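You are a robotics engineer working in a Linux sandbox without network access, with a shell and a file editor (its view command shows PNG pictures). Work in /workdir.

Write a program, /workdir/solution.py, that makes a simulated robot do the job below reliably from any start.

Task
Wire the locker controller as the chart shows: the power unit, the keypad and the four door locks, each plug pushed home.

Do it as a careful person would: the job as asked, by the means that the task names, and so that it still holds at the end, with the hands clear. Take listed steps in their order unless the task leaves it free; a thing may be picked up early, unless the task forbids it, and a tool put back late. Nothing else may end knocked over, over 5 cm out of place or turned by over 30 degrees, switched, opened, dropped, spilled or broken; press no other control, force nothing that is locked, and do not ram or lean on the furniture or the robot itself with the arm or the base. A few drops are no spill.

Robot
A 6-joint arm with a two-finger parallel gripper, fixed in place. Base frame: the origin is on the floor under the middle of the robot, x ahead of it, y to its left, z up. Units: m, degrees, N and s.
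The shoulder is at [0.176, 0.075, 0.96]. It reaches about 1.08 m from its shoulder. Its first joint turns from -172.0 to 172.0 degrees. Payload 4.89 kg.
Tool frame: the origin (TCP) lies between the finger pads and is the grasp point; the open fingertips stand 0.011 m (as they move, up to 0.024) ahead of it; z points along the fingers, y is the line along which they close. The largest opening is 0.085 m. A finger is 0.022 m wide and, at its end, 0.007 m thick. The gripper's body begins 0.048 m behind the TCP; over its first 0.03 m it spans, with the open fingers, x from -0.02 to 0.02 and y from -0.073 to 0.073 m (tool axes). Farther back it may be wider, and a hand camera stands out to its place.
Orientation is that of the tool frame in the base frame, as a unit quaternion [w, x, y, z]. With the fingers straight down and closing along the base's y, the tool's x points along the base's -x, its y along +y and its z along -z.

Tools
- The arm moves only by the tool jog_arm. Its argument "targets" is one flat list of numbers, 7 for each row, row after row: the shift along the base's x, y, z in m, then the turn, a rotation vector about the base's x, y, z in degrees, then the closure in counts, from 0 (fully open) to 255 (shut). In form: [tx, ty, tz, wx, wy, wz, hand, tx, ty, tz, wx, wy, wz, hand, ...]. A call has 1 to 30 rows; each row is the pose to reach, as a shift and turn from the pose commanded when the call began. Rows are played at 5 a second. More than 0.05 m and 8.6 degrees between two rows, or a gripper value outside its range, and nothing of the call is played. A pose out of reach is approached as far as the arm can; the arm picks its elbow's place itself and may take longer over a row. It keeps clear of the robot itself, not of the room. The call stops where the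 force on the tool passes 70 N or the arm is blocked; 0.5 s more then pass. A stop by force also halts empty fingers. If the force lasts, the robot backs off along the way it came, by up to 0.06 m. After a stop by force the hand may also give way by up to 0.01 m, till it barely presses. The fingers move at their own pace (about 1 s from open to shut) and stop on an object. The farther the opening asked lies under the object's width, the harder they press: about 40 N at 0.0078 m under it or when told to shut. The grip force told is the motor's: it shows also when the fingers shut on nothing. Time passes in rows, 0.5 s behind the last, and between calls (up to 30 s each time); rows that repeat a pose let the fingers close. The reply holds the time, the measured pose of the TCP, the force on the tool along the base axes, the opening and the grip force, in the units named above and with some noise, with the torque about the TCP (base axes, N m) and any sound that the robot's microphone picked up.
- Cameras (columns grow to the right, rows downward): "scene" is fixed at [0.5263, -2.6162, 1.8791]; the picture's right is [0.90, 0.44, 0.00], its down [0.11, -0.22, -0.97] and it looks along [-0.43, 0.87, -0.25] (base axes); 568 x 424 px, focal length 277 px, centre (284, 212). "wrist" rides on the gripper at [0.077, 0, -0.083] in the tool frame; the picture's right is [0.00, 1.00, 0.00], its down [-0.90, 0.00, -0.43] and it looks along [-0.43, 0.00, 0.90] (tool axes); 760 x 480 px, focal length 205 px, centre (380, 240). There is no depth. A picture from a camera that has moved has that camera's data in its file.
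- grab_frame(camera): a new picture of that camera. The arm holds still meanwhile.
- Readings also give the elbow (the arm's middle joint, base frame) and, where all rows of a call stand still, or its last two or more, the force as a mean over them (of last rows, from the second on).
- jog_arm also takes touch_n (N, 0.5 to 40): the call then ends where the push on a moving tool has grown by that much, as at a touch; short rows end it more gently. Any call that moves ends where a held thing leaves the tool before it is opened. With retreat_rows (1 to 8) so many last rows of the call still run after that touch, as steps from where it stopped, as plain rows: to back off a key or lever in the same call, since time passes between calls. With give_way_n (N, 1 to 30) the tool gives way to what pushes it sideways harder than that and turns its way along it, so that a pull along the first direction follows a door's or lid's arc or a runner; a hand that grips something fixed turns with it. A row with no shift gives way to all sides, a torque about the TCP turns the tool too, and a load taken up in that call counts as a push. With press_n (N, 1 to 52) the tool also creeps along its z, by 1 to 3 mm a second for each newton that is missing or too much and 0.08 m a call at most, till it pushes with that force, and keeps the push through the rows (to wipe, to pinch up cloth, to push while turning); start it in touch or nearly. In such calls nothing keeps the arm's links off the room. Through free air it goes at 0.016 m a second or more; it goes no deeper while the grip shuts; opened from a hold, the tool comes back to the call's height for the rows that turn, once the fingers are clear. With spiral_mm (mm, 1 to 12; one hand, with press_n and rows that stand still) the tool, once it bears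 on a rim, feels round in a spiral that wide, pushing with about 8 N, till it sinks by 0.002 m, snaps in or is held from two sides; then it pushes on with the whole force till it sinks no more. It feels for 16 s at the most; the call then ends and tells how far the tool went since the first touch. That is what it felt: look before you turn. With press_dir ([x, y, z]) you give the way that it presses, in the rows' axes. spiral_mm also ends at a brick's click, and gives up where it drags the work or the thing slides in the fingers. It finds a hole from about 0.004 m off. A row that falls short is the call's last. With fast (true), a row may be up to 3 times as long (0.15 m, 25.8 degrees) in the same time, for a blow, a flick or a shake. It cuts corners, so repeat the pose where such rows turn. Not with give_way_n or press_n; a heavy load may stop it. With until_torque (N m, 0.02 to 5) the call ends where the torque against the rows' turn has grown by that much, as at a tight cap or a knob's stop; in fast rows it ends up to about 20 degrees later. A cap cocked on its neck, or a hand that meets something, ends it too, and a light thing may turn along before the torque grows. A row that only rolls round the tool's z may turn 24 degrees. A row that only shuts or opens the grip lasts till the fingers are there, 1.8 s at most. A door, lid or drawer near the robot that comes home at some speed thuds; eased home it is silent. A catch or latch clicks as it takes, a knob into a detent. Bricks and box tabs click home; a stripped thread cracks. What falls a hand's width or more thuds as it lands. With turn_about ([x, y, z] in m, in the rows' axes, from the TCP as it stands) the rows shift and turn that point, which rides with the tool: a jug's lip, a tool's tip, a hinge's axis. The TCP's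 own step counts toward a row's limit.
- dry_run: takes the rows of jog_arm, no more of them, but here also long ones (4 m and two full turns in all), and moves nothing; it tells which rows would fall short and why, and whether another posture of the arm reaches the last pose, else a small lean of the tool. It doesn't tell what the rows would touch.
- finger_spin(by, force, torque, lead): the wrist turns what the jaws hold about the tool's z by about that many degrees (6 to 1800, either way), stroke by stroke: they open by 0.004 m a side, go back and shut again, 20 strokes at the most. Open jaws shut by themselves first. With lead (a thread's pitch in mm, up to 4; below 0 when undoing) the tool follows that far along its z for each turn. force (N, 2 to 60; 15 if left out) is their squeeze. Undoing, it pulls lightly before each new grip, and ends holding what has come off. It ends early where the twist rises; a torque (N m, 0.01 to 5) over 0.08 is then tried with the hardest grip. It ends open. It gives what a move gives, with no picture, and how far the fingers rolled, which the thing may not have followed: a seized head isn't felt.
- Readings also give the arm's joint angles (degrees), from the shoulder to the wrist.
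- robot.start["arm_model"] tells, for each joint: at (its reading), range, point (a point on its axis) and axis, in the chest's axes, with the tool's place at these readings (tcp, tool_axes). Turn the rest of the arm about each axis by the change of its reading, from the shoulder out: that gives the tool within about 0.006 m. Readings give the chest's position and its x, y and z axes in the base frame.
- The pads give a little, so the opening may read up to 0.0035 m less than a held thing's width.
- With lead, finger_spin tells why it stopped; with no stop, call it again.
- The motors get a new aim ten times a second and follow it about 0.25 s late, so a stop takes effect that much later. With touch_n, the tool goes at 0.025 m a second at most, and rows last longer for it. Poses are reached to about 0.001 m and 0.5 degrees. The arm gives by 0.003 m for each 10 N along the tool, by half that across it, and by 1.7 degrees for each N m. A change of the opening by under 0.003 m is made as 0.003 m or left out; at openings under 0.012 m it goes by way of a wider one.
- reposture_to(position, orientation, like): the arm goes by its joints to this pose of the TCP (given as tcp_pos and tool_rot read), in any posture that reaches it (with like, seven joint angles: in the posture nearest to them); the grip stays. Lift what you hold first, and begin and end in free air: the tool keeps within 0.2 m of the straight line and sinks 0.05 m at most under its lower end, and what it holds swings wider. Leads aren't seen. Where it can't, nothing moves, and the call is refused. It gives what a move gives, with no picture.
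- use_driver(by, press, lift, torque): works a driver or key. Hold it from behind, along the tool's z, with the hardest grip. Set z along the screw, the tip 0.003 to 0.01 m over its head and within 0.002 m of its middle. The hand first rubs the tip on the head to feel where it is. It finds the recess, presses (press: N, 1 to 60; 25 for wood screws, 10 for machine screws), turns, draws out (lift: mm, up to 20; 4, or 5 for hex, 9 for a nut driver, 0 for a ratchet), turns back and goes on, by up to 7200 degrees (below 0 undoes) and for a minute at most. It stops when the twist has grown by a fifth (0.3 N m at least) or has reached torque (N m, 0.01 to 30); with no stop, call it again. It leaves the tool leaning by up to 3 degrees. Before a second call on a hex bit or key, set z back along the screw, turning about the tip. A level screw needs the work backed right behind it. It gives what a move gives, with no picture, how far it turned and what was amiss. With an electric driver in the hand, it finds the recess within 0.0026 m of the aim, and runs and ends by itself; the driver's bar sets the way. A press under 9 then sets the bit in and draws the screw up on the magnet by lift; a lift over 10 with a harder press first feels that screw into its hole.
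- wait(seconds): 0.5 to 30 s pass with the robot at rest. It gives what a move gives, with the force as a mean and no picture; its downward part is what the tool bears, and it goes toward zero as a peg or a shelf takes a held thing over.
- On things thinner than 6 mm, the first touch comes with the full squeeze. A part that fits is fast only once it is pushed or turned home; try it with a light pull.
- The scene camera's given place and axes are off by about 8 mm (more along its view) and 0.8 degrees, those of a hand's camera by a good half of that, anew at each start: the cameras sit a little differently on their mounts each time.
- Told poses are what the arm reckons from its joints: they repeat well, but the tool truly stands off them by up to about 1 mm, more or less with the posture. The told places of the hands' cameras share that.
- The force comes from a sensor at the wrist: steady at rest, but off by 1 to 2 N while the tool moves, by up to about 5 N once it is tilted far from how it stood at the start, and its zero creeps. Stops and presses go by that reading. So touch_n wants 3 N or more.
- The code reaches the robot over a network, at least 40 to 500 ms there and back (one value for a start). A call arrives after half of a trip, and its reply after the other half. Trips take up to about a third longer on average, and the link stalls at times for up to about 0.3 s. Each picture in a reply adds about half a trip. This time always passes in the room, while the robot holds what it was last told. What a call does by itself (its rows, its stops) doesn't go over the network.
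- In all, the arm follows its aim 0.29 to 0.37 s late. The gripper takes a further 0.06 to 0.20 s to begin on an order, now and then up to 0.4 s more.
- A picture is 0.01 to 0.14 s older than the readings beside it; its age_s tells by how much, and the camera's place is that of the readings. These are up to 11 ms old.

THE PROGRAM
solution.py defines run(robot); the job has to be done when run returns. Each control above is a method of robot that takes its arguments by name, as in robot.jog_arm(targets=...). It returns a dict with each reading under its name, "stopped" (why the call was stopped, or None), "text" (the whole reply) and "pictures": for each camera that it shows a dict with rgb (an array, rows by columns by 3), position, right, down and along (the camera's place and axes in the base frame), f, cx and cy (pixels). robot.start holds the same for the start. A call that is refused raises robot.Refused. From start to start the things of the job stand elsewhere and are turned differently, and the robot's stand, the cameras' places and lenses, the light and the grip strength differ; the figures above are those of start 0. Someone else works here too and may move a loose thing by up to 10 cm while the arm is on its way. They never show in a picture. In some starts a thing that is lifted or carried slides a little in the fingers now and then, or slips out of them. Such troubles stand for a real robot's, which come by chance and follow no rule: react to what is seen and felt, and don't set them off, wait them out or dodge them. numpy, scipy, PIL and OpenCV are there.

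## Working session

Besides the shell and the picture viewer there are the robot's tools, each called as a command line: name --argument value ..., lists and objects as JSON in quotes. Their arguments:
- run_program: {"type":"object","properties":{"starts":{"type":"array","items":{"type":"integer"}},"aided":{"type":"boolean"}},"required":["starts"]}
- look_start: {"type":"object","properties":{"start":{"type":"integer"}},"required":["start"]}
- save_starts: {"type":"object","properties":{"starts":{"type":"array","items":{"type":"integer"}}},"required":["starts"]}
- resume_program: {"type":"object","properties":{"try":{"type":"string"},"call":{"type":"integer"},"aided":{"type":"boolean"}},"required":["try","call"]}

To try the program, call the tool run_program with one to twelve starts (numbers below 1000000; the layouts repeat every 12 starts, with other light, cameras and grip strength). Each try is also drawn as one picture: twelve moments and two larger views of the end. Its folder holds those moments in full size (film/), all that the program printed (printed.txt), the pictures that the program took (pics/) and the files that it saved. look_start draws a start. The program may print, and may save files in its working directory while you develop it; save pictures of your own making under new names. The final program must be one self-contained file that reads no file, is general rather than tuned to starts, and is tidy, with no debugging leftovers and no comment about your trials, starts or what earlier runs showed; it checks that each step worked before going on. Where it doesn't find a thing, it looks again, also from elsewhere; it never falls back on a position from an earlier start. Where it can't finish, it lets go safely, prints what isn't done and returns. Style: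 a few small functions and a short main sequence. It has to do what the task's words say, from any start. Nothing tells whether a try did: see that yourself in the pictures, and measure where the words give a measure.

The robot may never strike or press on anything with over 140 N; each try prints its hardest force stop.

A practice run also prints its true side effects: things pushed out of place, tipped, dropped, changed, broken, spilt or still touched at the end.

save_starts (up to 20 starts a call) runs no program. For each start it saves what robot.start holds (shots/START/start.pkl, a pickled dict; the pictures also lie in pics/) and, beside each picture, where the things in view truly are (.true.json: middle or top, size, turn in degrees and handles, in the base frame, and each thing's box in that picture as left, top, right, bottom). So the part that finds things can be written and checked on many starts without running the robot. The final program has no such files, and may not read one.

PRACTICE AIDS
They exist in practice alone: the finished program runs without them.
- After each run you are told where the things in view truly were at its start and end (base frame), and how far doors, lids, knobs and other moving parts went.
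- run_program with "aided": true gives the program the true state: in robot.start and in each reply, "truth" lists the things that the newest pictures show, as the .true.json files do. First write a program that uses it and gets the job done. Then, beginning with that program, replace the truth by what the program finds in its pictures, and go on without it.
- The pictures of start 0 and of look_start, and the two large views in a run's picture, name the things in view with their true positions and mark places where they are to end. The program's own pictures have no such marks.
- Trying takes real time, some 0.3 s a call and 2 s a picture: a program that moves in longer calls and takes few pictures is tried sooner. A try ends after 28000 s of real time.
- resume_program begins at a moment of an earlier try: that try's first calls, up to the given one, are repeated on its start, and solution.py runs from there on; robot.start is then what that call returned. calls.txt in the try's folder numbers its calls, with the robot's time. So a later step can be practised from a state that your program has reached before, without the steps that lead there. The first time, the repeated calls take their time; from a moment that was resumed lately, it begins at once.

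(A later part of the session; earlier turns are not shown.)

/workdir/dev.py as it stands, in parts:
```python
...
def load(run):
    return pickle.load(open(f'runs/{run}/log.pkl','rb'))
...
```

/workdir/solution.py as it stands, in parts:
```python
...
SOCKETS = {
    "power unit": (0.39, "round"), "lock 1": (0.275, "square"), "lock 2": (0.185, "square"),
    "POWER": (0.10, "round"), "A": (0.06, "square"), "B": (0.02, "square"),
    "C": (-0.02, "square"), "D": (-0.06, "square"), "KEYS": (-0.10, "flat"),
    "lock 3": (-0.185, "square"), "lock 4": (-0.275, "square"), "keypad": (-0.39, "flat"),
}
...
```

View /workdir/pics/verify_035_0.png

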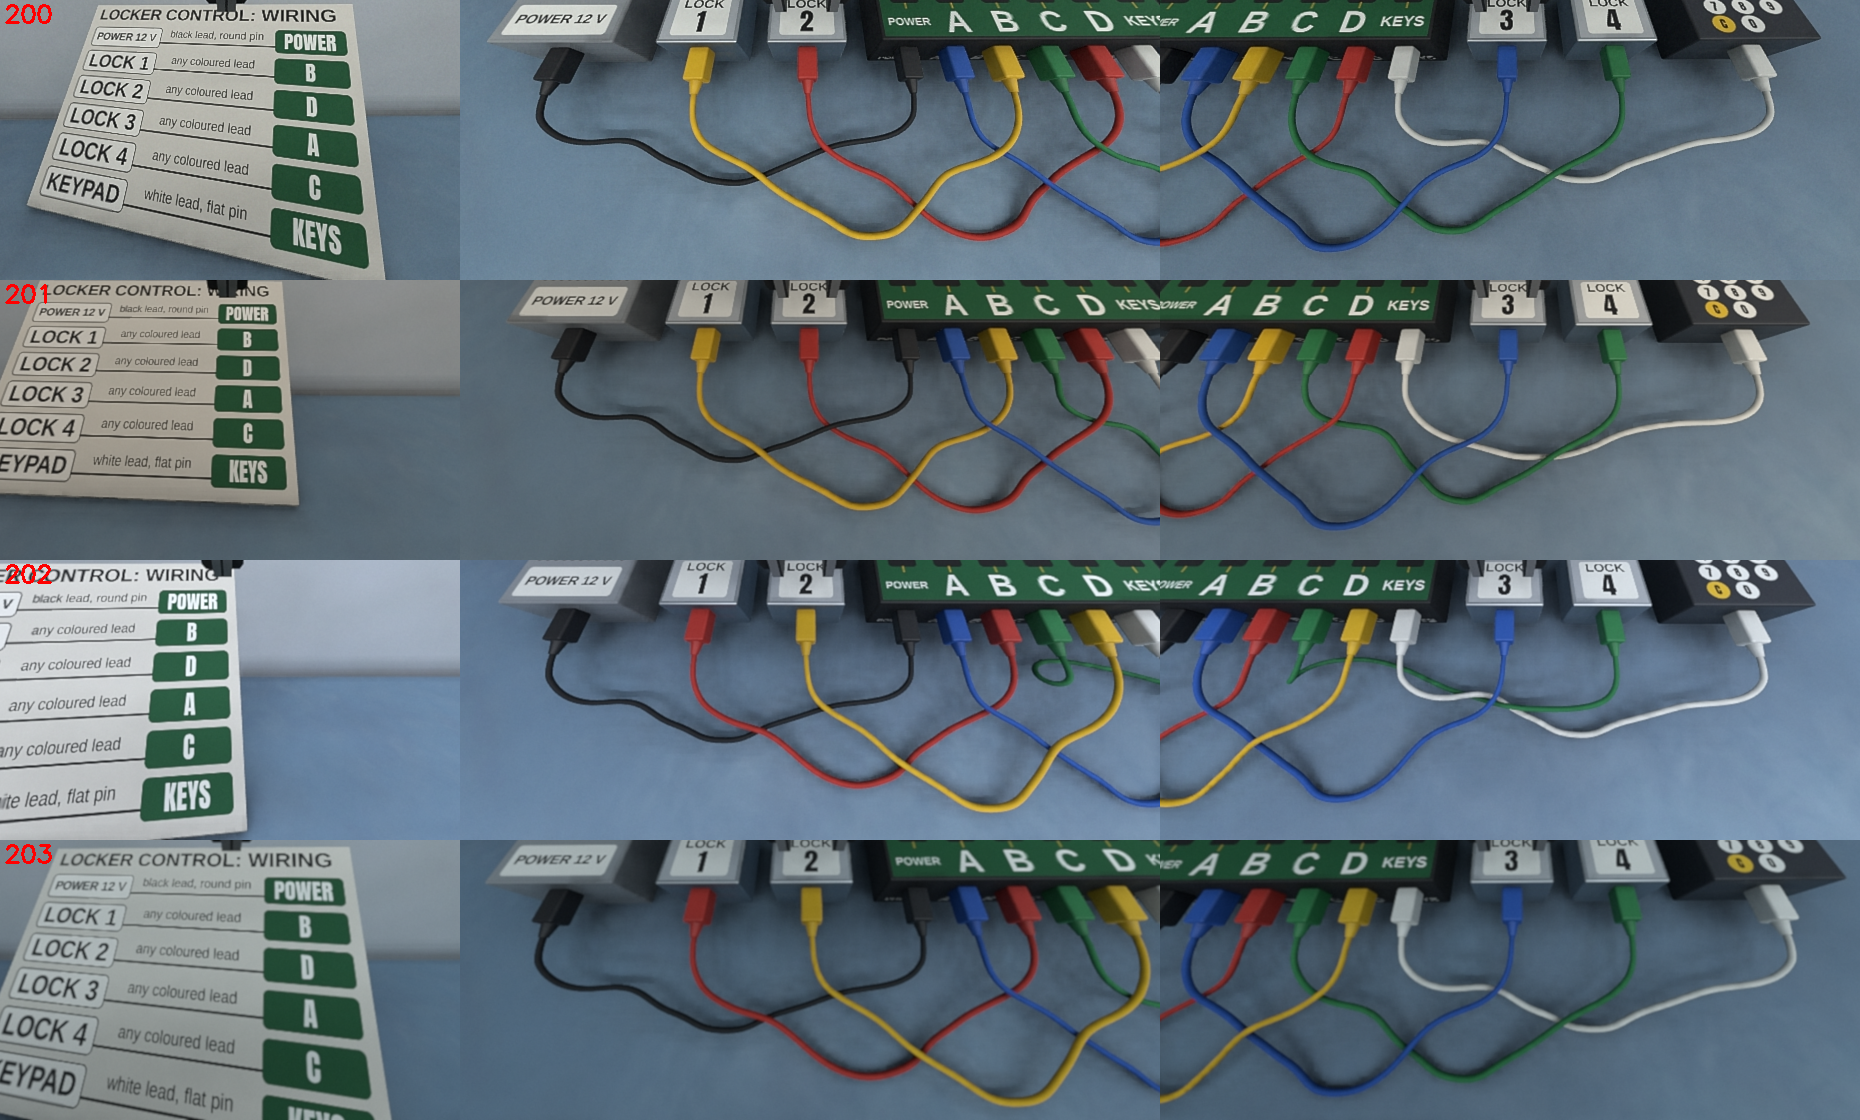

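View /workdir/pics/verify_035_1.png

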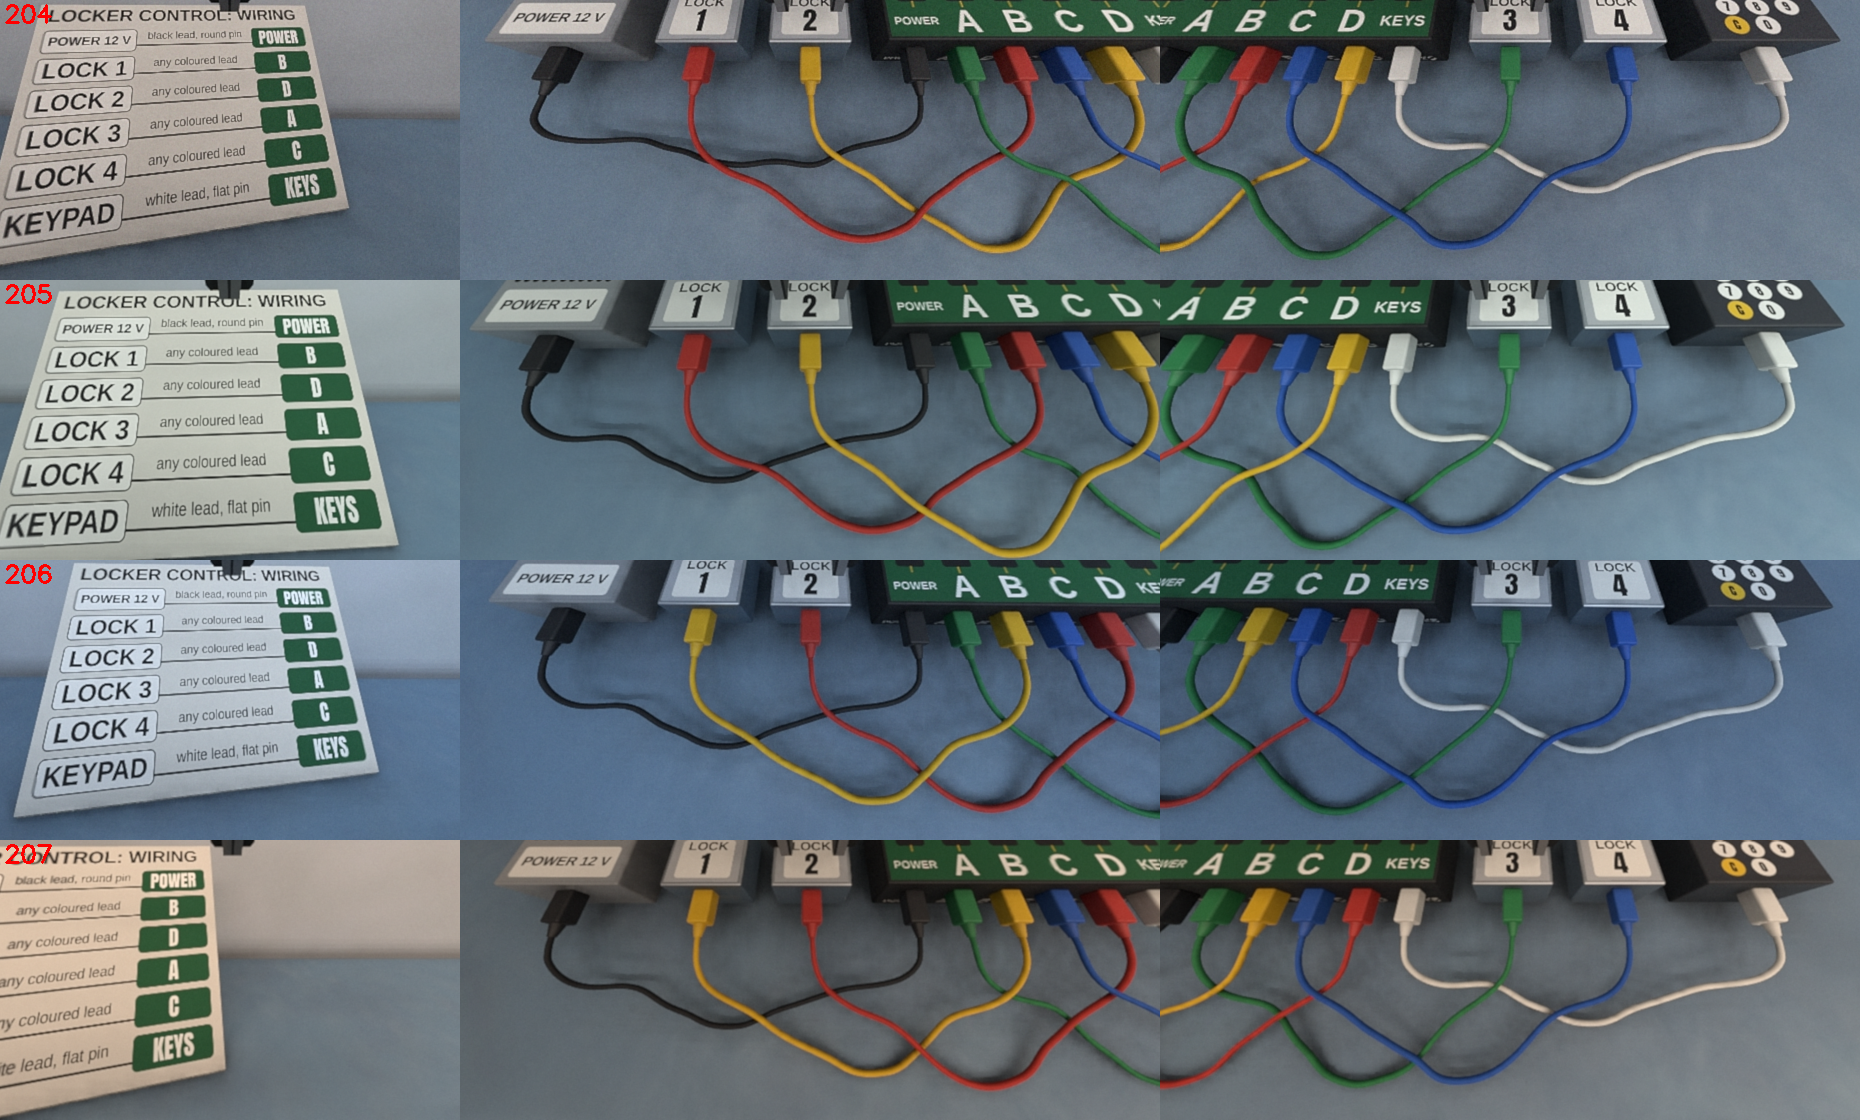

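View /workdir/pics/verify_035_2.png

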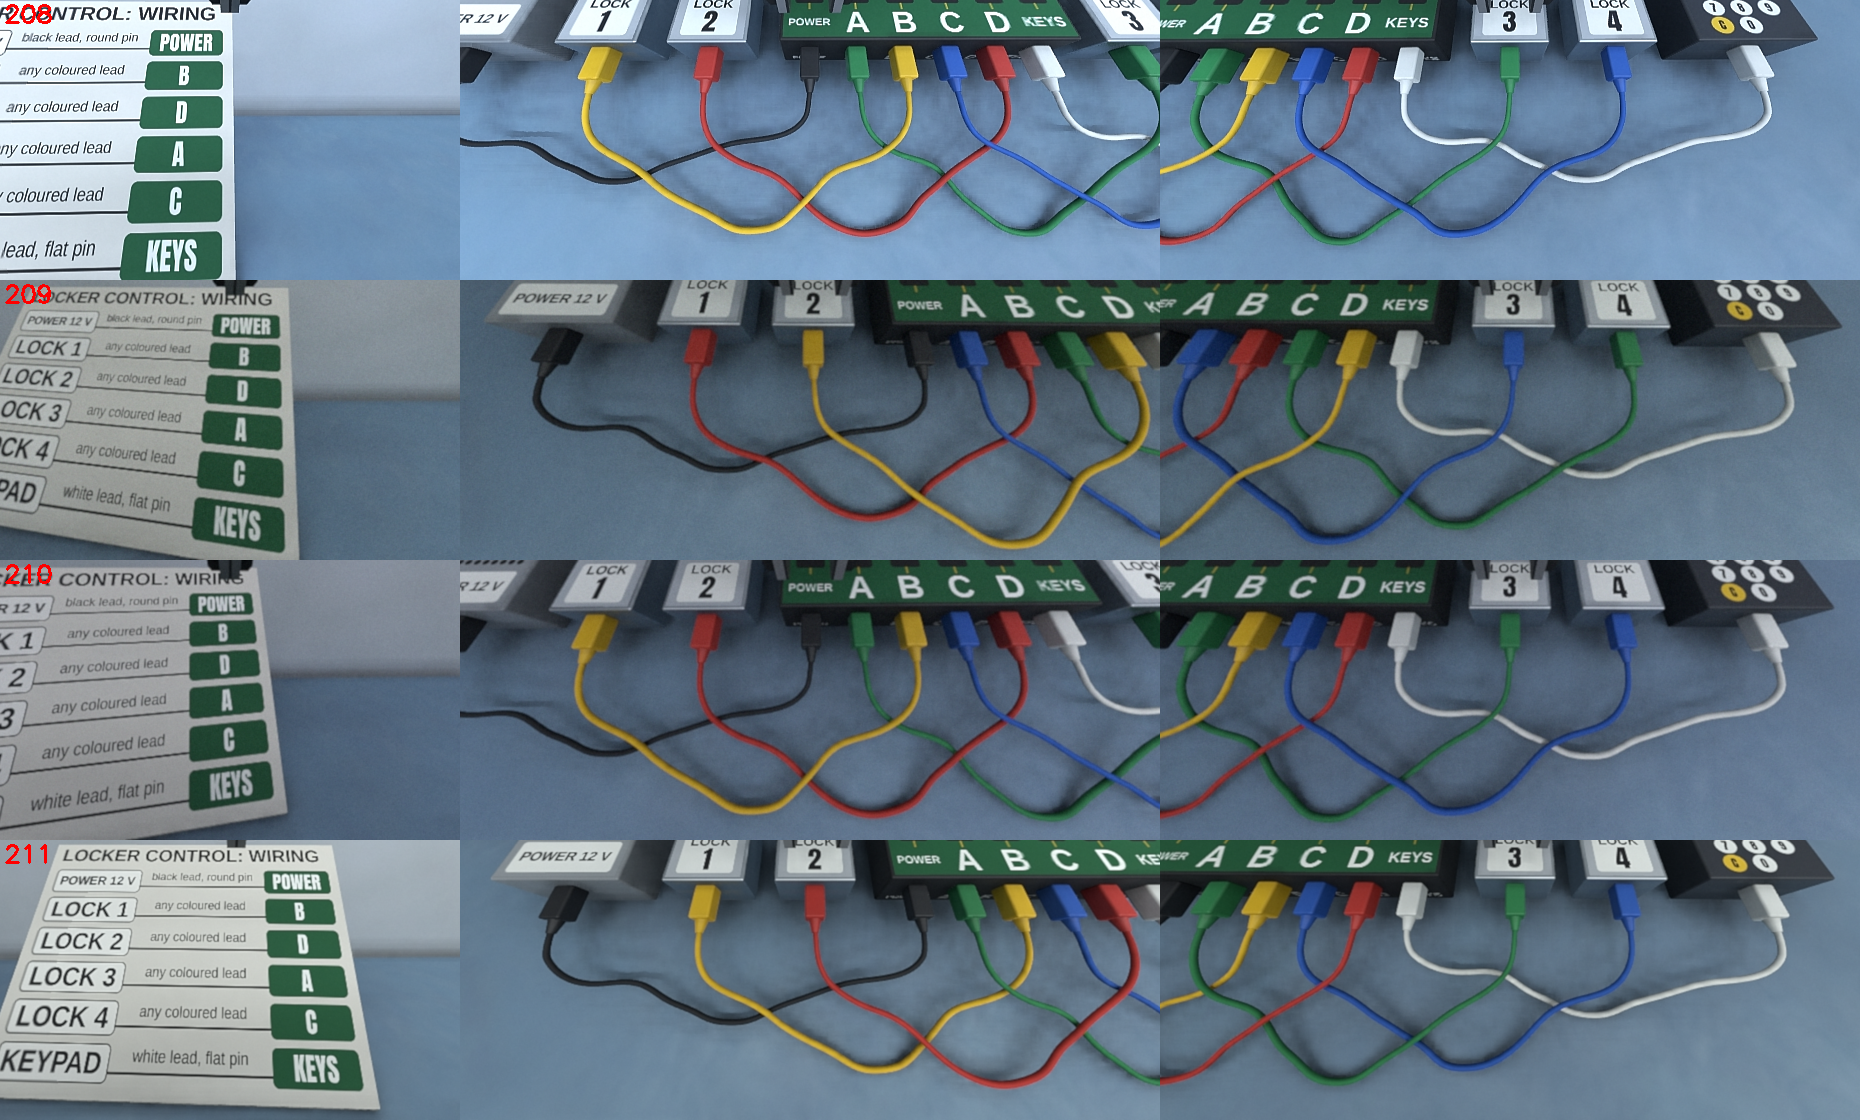

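```bash
cd /workdir && cat runs/035_start*/calls.txt | cut -d' ' -f4- | sed 's/[0-9.]\+/N/g' | sort | uniq -c | sort -rn | head -20; cat runs/035_start207/printed.txt; cat runs/035_start200/pics/007_wrist.json; cmp solution.py runs/035_start200/solution.py && echo same
cat > verify2.py <<'EOF'
import glob, json, sys, cv2, numpy as np
for d in sorted(glob.glob('runs/035_start*')):
    J = sorted(glob.glob(d + '/pics/*_wrist.json'))
    C = [json.load(open(j)) for j in J]
    z = np.array([c['position'][2] for c in C]) - 0.74
    print(d[-3:], len(J), ' '.join('%d' % round(v*100) for v in z[17:]))
ims = []
for s in (208, 210):
    P = sorted(glob.glob(f'runs/035_start{s}/pics/*_wrist.png'))
    ims.append(cv2.resize(cv2.rotate(cv2.imread(P[-13]), cv2.ROTATE_180)[180:420, 200:760], None, fx=2, fy=2))
cv2.imwrite('pics/verify_power.png', np.vstack(ims))
EOF
python3 verify2.py
```

```text
   3751 jog_arm
   1338 grab_frame
All twelve plugs are home.
{"position": [0.5554, -0.5482, 1.0059], "right": [0.7104, 0.7038, 0.0005], "down": [0.1188, -0.1206, 0.9856], "along": [0.6937, -0.7002, -0.1692], "f": 205.3, "cx": 380.0, "cy": 240.0, "age_s": 0.093}same
200 112 30 30 30 30 30 30 30 30 30 30 30 30 30 30 18 16 19 30 30 30 18 16 19 30 30 30 18 16 19 30 30 30 18 16 19 30 30 30 18 16 19 30 30 30 18 16 19 30 30 30 18 16 19 30 30 30 18 16 19 30 30 30 18 16 19 30 30 30 18 16 19 30 30 30 18 16 19 30 30 30 18 16 19 19 19 19 19 19 19 19 19 19 19 19 19
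201 120 30 31 31 31 31 31 18 16 19 30 30 31 18 16 19 30 31 31 18 16 19 31 30 31 18 16 19 31 30 30 18 16 19 31 31 30 18 16 30 30 30 18 16 31 30 31 18 16 23 30 31 31 12 9 19 31 30 31 18 16 19 30 30 31 18 16 19 30 31 30 18 16 19 31 30 31 18 16 19 31 30 31 18 16 19 30 31 30 18 16 19 19 19 20 19 19 19 19 19 19 19 19 19
202 104 31 31 31 31 31 31 18 16 19 31 31 31 18 16 19 31 31 31 18 16 19 31 31 31 15 13 19 31 31 31 14 12 19 31 31 31 18 16 19 31 31 31 18 16 19 31 31 31 18 16 19 31 31 31 18 16 19 31 31 31 18 16 19 31 31 31 18 16 19 31 31 31 18 16 19 19 19 19 20 19 19 19 19 19 19 19 19
203 104 31 31 31 31 31 31 18 16 19 31 31 31 14 12 19 31 30 31 18 16 19 31 31 31 18 16 19 31 31 31 17 15 19 31 31 31 18 16 19 31 31 31 18 16 19 31 31 31 18 16 20 30 31 31 18 16 19 31 31 31 18 16 19 31 31 31 18 16 19 31 31 31 18 16 19 19 19 19 19 19 19 20 19 20 19 19 19
204 115 30 30 30 31 31 30 12 9 19 30 30 31 18 16 19 30 31 30 18 16 19 31 31 30 18 16 30 31 30 18 16 19 30 31 30 18 16 23 30 31 31 18 16 19 30 30 31 18 16 19 30 31 30 18 16 19 31 30 30 18 16 19 31 31 30 17 15 19 30 31 30 18 16 19 30 30 30 18 16 19 31 30 30 18 16 19 19 19 19 19 19 19 19 19 19 19 19 19
205 110 31 31 31 31 31 31 18 16 19 31 31 31 18 16 19 31 31 31 18 16 20 31 31 31 12 9 19 31 31 31 18 16 20 31 31 31 18 16 19 31 31 31 12 9 23 31 31 31 18 16 19 31 31 31 18 16 19 31 31 31 18 16 20 31 31 31 18 15 20 31 31 31 18 16 19 31 31 31 18 16 19 20 20 20 20 20 19 20 20 20 20 20 20
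206 104 31 31 31 31 31 31 18 16 19 31 31 31 18 16 19 31 31 31 12 9 20 31 31 31 18 16 19 31 31 31 18 16 20 31 31 31 18 16 20 31 31 31 18 16 20 31 31 31 18 16 20 31 31 31 16 14 20 31 31 31 18 16 20 31 31 31 18 16 20 31 31 31 18 16 20 20 20 20 20 20 19 20 20 20 20 19 20
207 131 31 31 31 31 31 31 12 9 31 31 31 31 31 31 31 30 31 31 31 18 16 19 31 31 31 31 31 31 31 31 31 31 31 12 9 20 30 31 31 18 16 20 31 31 31 18 16 19 31 31 31 17 14 19 31 31 31 18 16 19 31 31 31 18 16 19 31 31 31 18 16 19 31 31 31 18 16 23 31 31 31 18 16 19 31 31 31 18 16 19 31 31 31 17 15 19 31 31 31 18 16 19 19 19 20 19 20 19 19 20 19 19 20 19
208 137 31 31 31 30 31 30 30 31 31 31 31 31 31 30 31 30 31 30 20 17 19 30 31 31 30 31 30 31 18 16 19 31 30 31 31 30 31 30 18 16 19 31 30 31 18 16 19 31 30 30 14 12 19 30 31 31 18 16 23 30 31 30 18 16 19 30 31 30 18 16 23 30 30 30 18 16 19 31 31 30 15 13 19 30 31 31 18 16 19 31 31 31 18 16 19 31 30 31 18 16 19 30 31 30 18 16 19 19 19 19 20 19 19 19 19 19 19 19 19 19
209 104 31 31 31 31 31 31 18 15 20 31 31 31 18 16 20 31 31 31 18 15 20 31 31 31 18 16 19 31 31 31 18 16 20 31 31 31 18 16 19 31 31 31 18 16 19 31 31 31 18 16 19 31 31 31 18 16 20 31 31 31 18 16 19 31 31 31 18 16 20 31 31 31 18 16 19 19 20 20 19 19 19 20 19 20 19 20 19
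210 105 30 31 31 31 31 31 15 13 19 31 30 30 18 16 19 31 30 31 18 16 19 31 31 30 18 16 19 31 30 31 17 15 19 31 31 30 18 16 19 31 31 31 18 16 19 31 31 31 18 16 19 30 31 31 18 16 19 31 30 31 18 16 19 31 31 31 18 16 19 31 30 31 18 16 19 19 19 19 19 19 19 19 20 19 19 19 19 19
211 104 31 31 31 31 31 31 12 9 19 31 31 31 18 16 19 30 31 31 18 16 19 31 31 31 18 16 19 31 31 31 18 16 19 31 31 31 18 16 19 31 31 30 18 16 19 31 31 31 18 16 19 31 31 31 18 16 19 31 31 31 17 15 19 31 31 31 18 16 19 31 31 31 18 16 19 19 19 19 19 19 20 19 20 19 19 19 19
```

View /workdir/pics/verify_power.png

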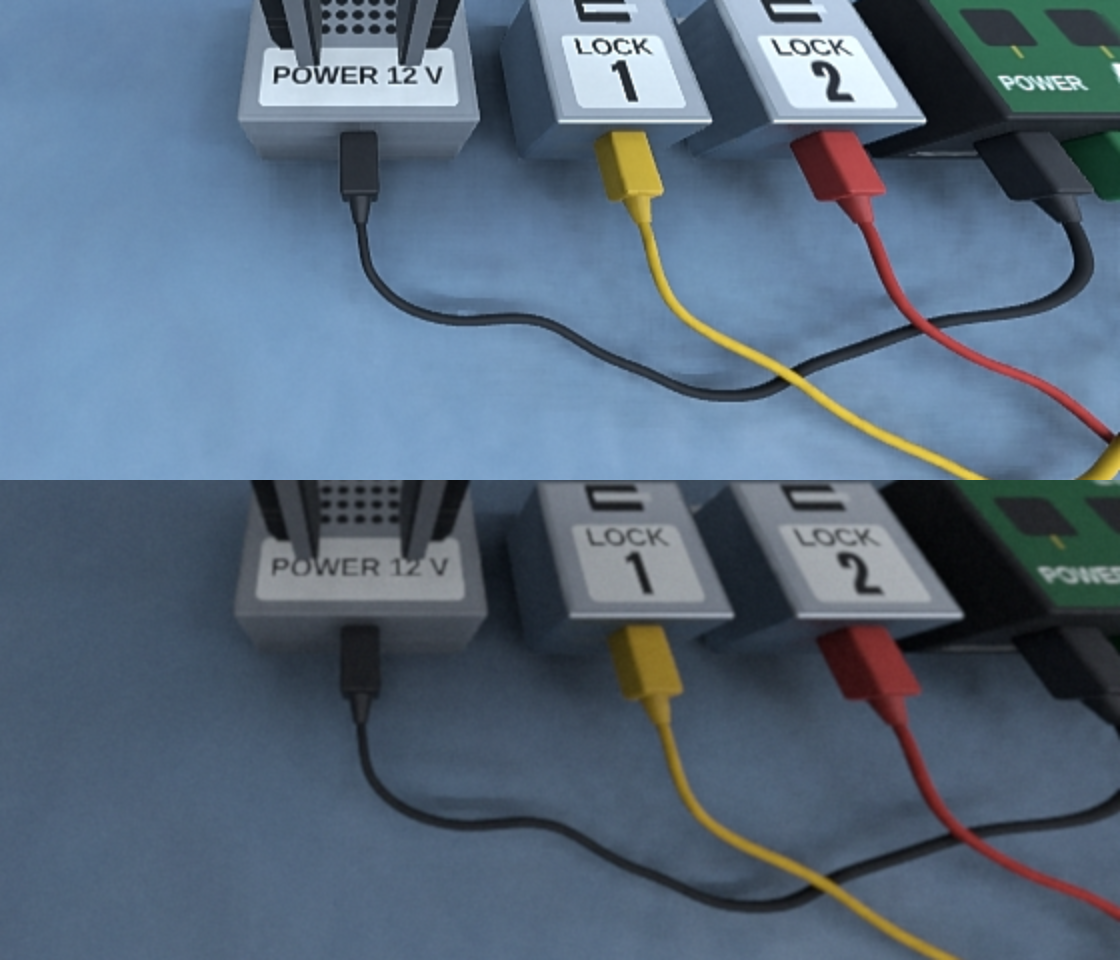

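```bash
cd /workdir && cat > verify3.py <<'EOF'
import glob, json, sys, cv2, numpy as np
rows = []
for s in (201, 204, 207):
    d = f'runs/035_start{s}'
    J = sorted(glob.glob(d + '/pics/*_wrist.json'))
    C = [json.load(open(j)) for j in J]
    pos = np.array([c['position'] for c in C]); z = pos[:, 2] - 0.74
    calls = [l.split() for l in open(d + '/calls.txt')]
    grabs = [None] + [i for i, c in enumerate(calls) if c[3] == 'grab_frame']
    for k in range(18, len(J) - 1):
        if z[k] < 0.175 and z[k + 1] > 0.28:
            t = [float(c[1]) for c in calls[grabs[k]:grabs[k + 1] + 1]]
            print(s, J[k][-14:], 'call', grabs[k] + 1, np.diff(t).round(1).tolist())
            n = k + 1 + np.argmin(np.linalg.norm(pos[k + 1:k + 4, :2] - pos[k, :2], axis=1))
            ims = [cv2.rotate(cv2.imread(J[i][:-4] + 'png'), cv2.ROTATE_180)[160:480] for i in (k, n)]
            row = np.hstack(ims); cv2.putText(row, f'{s} {J[k][-14:-11]}', (4, 22), 0, 0.8, (0, 0, 255), 2)
            rows.append(row)
    k = next(k for k in range(30, len(J) - 1) if z[k] < 0.17 and 0.185 < z[k + 1] < 0.2)
    print('   normal', np.diff([float(c[1]) for c in calls[grabs[k]:grabs[k + 1] + 1]]).round(1).tolist())
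cv2.imwrite('pics/verify_retry.png', np.vstack(rows))
EOF
python3 verify3.py
```

```text
201 224_wrist.json call 185 [3.8, 3.4, 1.6, 1.9, 3.7, 0.2]
201 240_wrist.json call 200 [3.2, 3.2, 1.7, 1.8, 3.7, 0.2]
   normal [3.5, 3.8, 1.5, 2.1, 1.9, 3.4, 5.0, 2.5, 1.5, 1.5, 5.1, 2.5, 2.0, 1.9, 1.6, 0.3]
204 163_wrist.json call 134 [2.1, 3.5, 1.3, 1.9, 1.7, 2.0, 3.9, 0.1]
   normal [2.1, 3.7, 1.3, 2.2, 1.8, 3.2, 3.6, 2.4, 1.3, 4.3, 2.3, 2.2, 1.7, 1.5, 0.1]
207 063_wrist.json call 50 [2.3, 3.8, 1.4, 1.4, 1.4, 2.0, 1.9, 3.3, 5.8, 2.5, 1.4, 1.4, 3.6, 1.8, 1.4, 1.4, 1.4, 3.5, 1.8, 1.4, 1.5, 3.2, 1.6, 1.4, 1.4, 3.7, 4.4, 1.8, 2.6, 2.6, 5.8, 3.2, 2.2, 2.0, 4.8, 1.4, 0.1]
   normal [3.1, 3.8, 1.3, 1.5, 1.3, 2.3, 1.9, 3.4, 3.4, 2.5, 1.4, 1.4, 3.9, 3.9, 2.8, 2.2, 1.8, 1.6, 0.1]
```

View /workdir/pics/verify_retry.png

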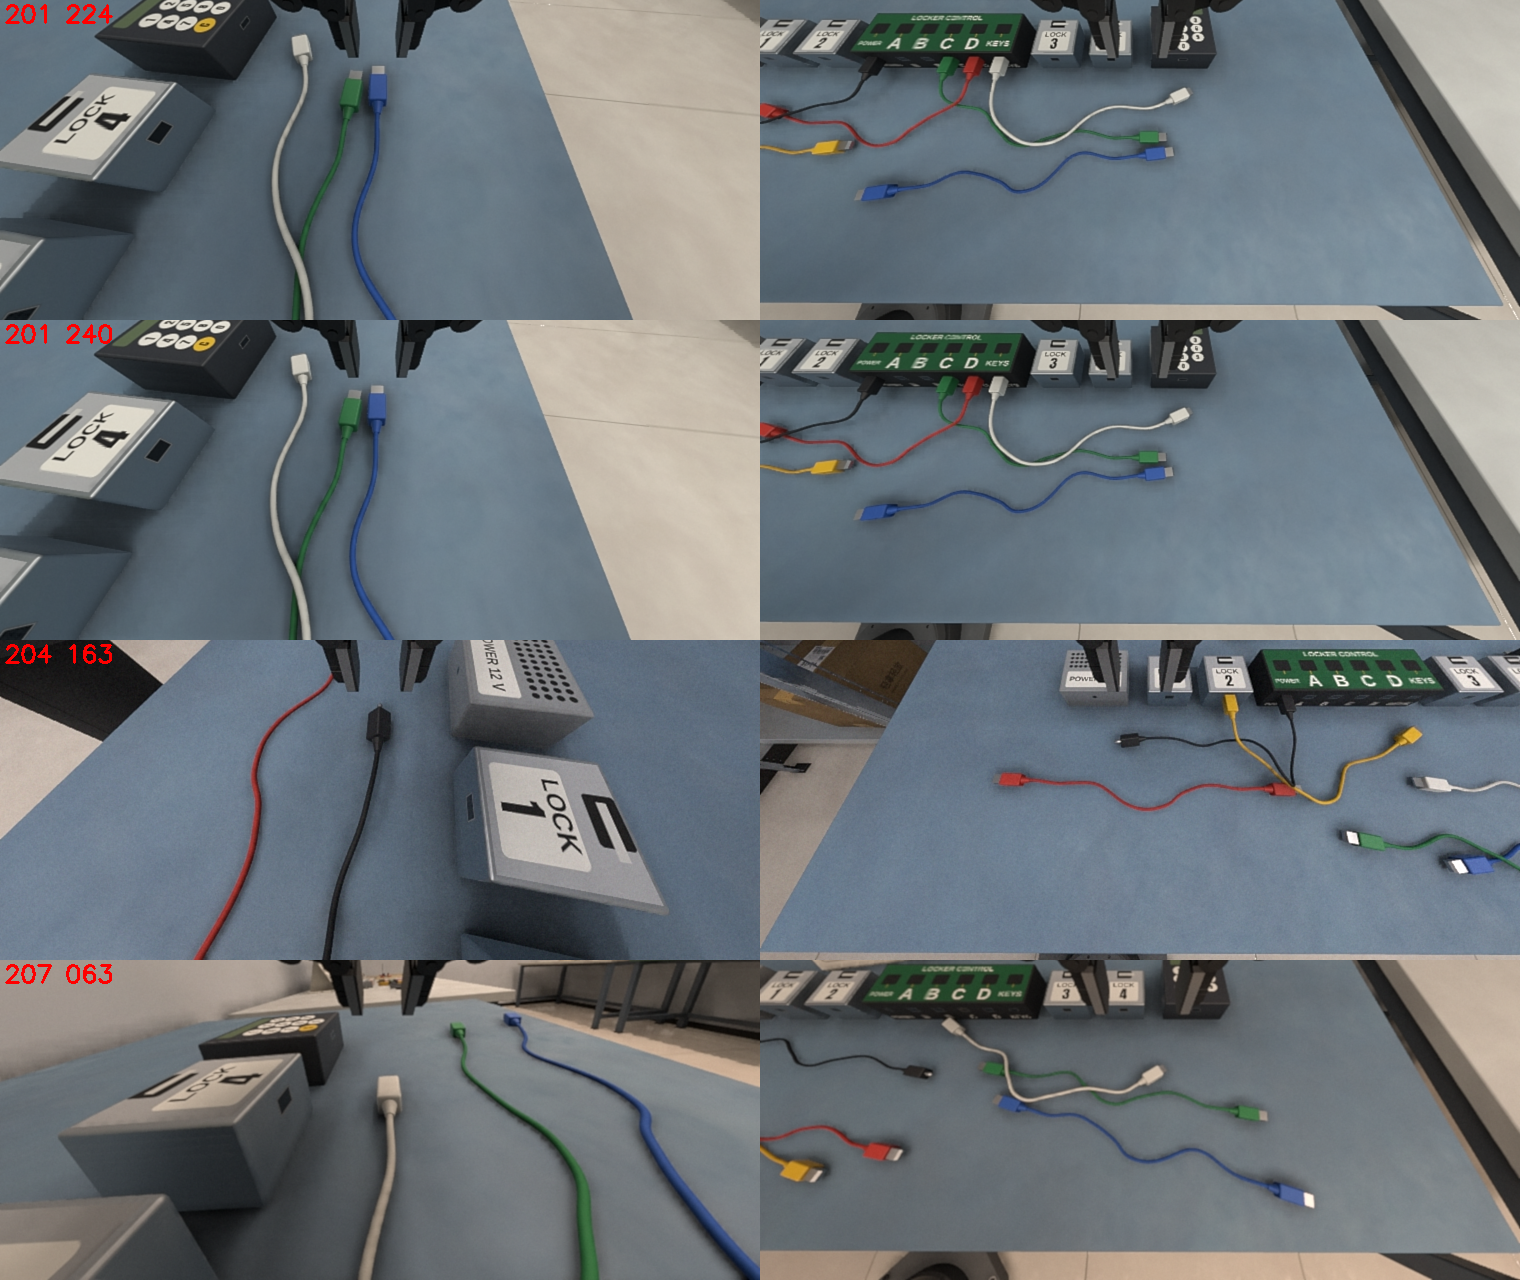

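```bash
cd /workdir && cat > verify4.py <<'EOF'
import glob, json, sys, numpy as np
from solution import SOCKETS
names = list(SOCKETS); ys = np.array([v[0] for v in SOCKETS.values()])
lead = {'power unit': 'P', 'POWER': 'P', 'keypad': 'K', 'KEYS': 'K', 'lock 1': '1', 'B': '1', 'lock 2': '2', 'D': '2', 'lock 3': '3', 'A': '3', 'lock 4': '4', 'C': '4'}
for d in sorted(glob.glob(f'runs/{sys.argv[1]}_start*')):
    J = sorted(glob.glob(d + '/pics/*_wrist.json'))
    C = [json.load(open(j)) for j in J]
    pos = np.array([c['position'] for c in C]); z = pos[:, 2] - 0.74
    last = max(k for k in range(len(z)) if z[k] > 0.28)
    end = [k for k in range(last, len(z)) if 0.186 < z[k] < 0.2]
    side = np.array(C[end[1]]['right']); y = (pos - pos[end[1]]) @ side + 0.39
    first = next(k for k in range(15, len(z)) if z[k] > 0.28)
    seq, ev = [], []
    for k in range(first, end[0] + 1):
        if 0.186 < z[k] < 0.2 and z[k - 1] < 0.2:
            n = names[np.argmin(abs(ys - y[k]))]
            if seq and seq[-1] == n: ev.append('repush')
            else: seq.append(n)
        elif 0.22 < z[k] < 0.245: ev.append('drag')
        elif z[k] < 0.18 and z[k + 1] > 0.28: ev.append('failed@' + J[k][-14:-11])
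    done = [lead[n] for i, n in enumerate(seq) if sum(lead[m] == lead[n] for m in seq[:i + 1]) == 2]
    print(d.split('start')[1], ''.join(lead[n] for n in seq), 'finished', ''.join(done), ev, 'end repush', len(end) - 13)
EOF
python3 verify4.py 035
```

```text
200 KP2PK2413143 finished PK2143 [] end repush 0
201 P4K2P4124133 finished P4213 ['failed@224', 'failed@240', 'drag'] end repush 0
202 PPK41133242 finished P1342 ['repush'] end repush 0
203 P4PKK1413322 finished PK4132 [] end repush 0
204 4P2P21K14433 finished P2143 ['failed@163', 'drag'] end repush 0
205 KPP434311422 finished P4312 ['drag'] end repush 0
206 PP4K33224141 finished P3241 [] end repush 0
207 P4PK33122441 finished P3241 ['failed@063', 'drag'] end repush 0
208 K3PP42342141 finished P3421 ['drag', 'drag'] end repush 1
209 4PKPK4113322 finished PK4132 [] end repush 0
210 4PPK43322411 finished P4321 [] end repush 1
211 4PPK41323412 finished P4312 [] end repush 0
```

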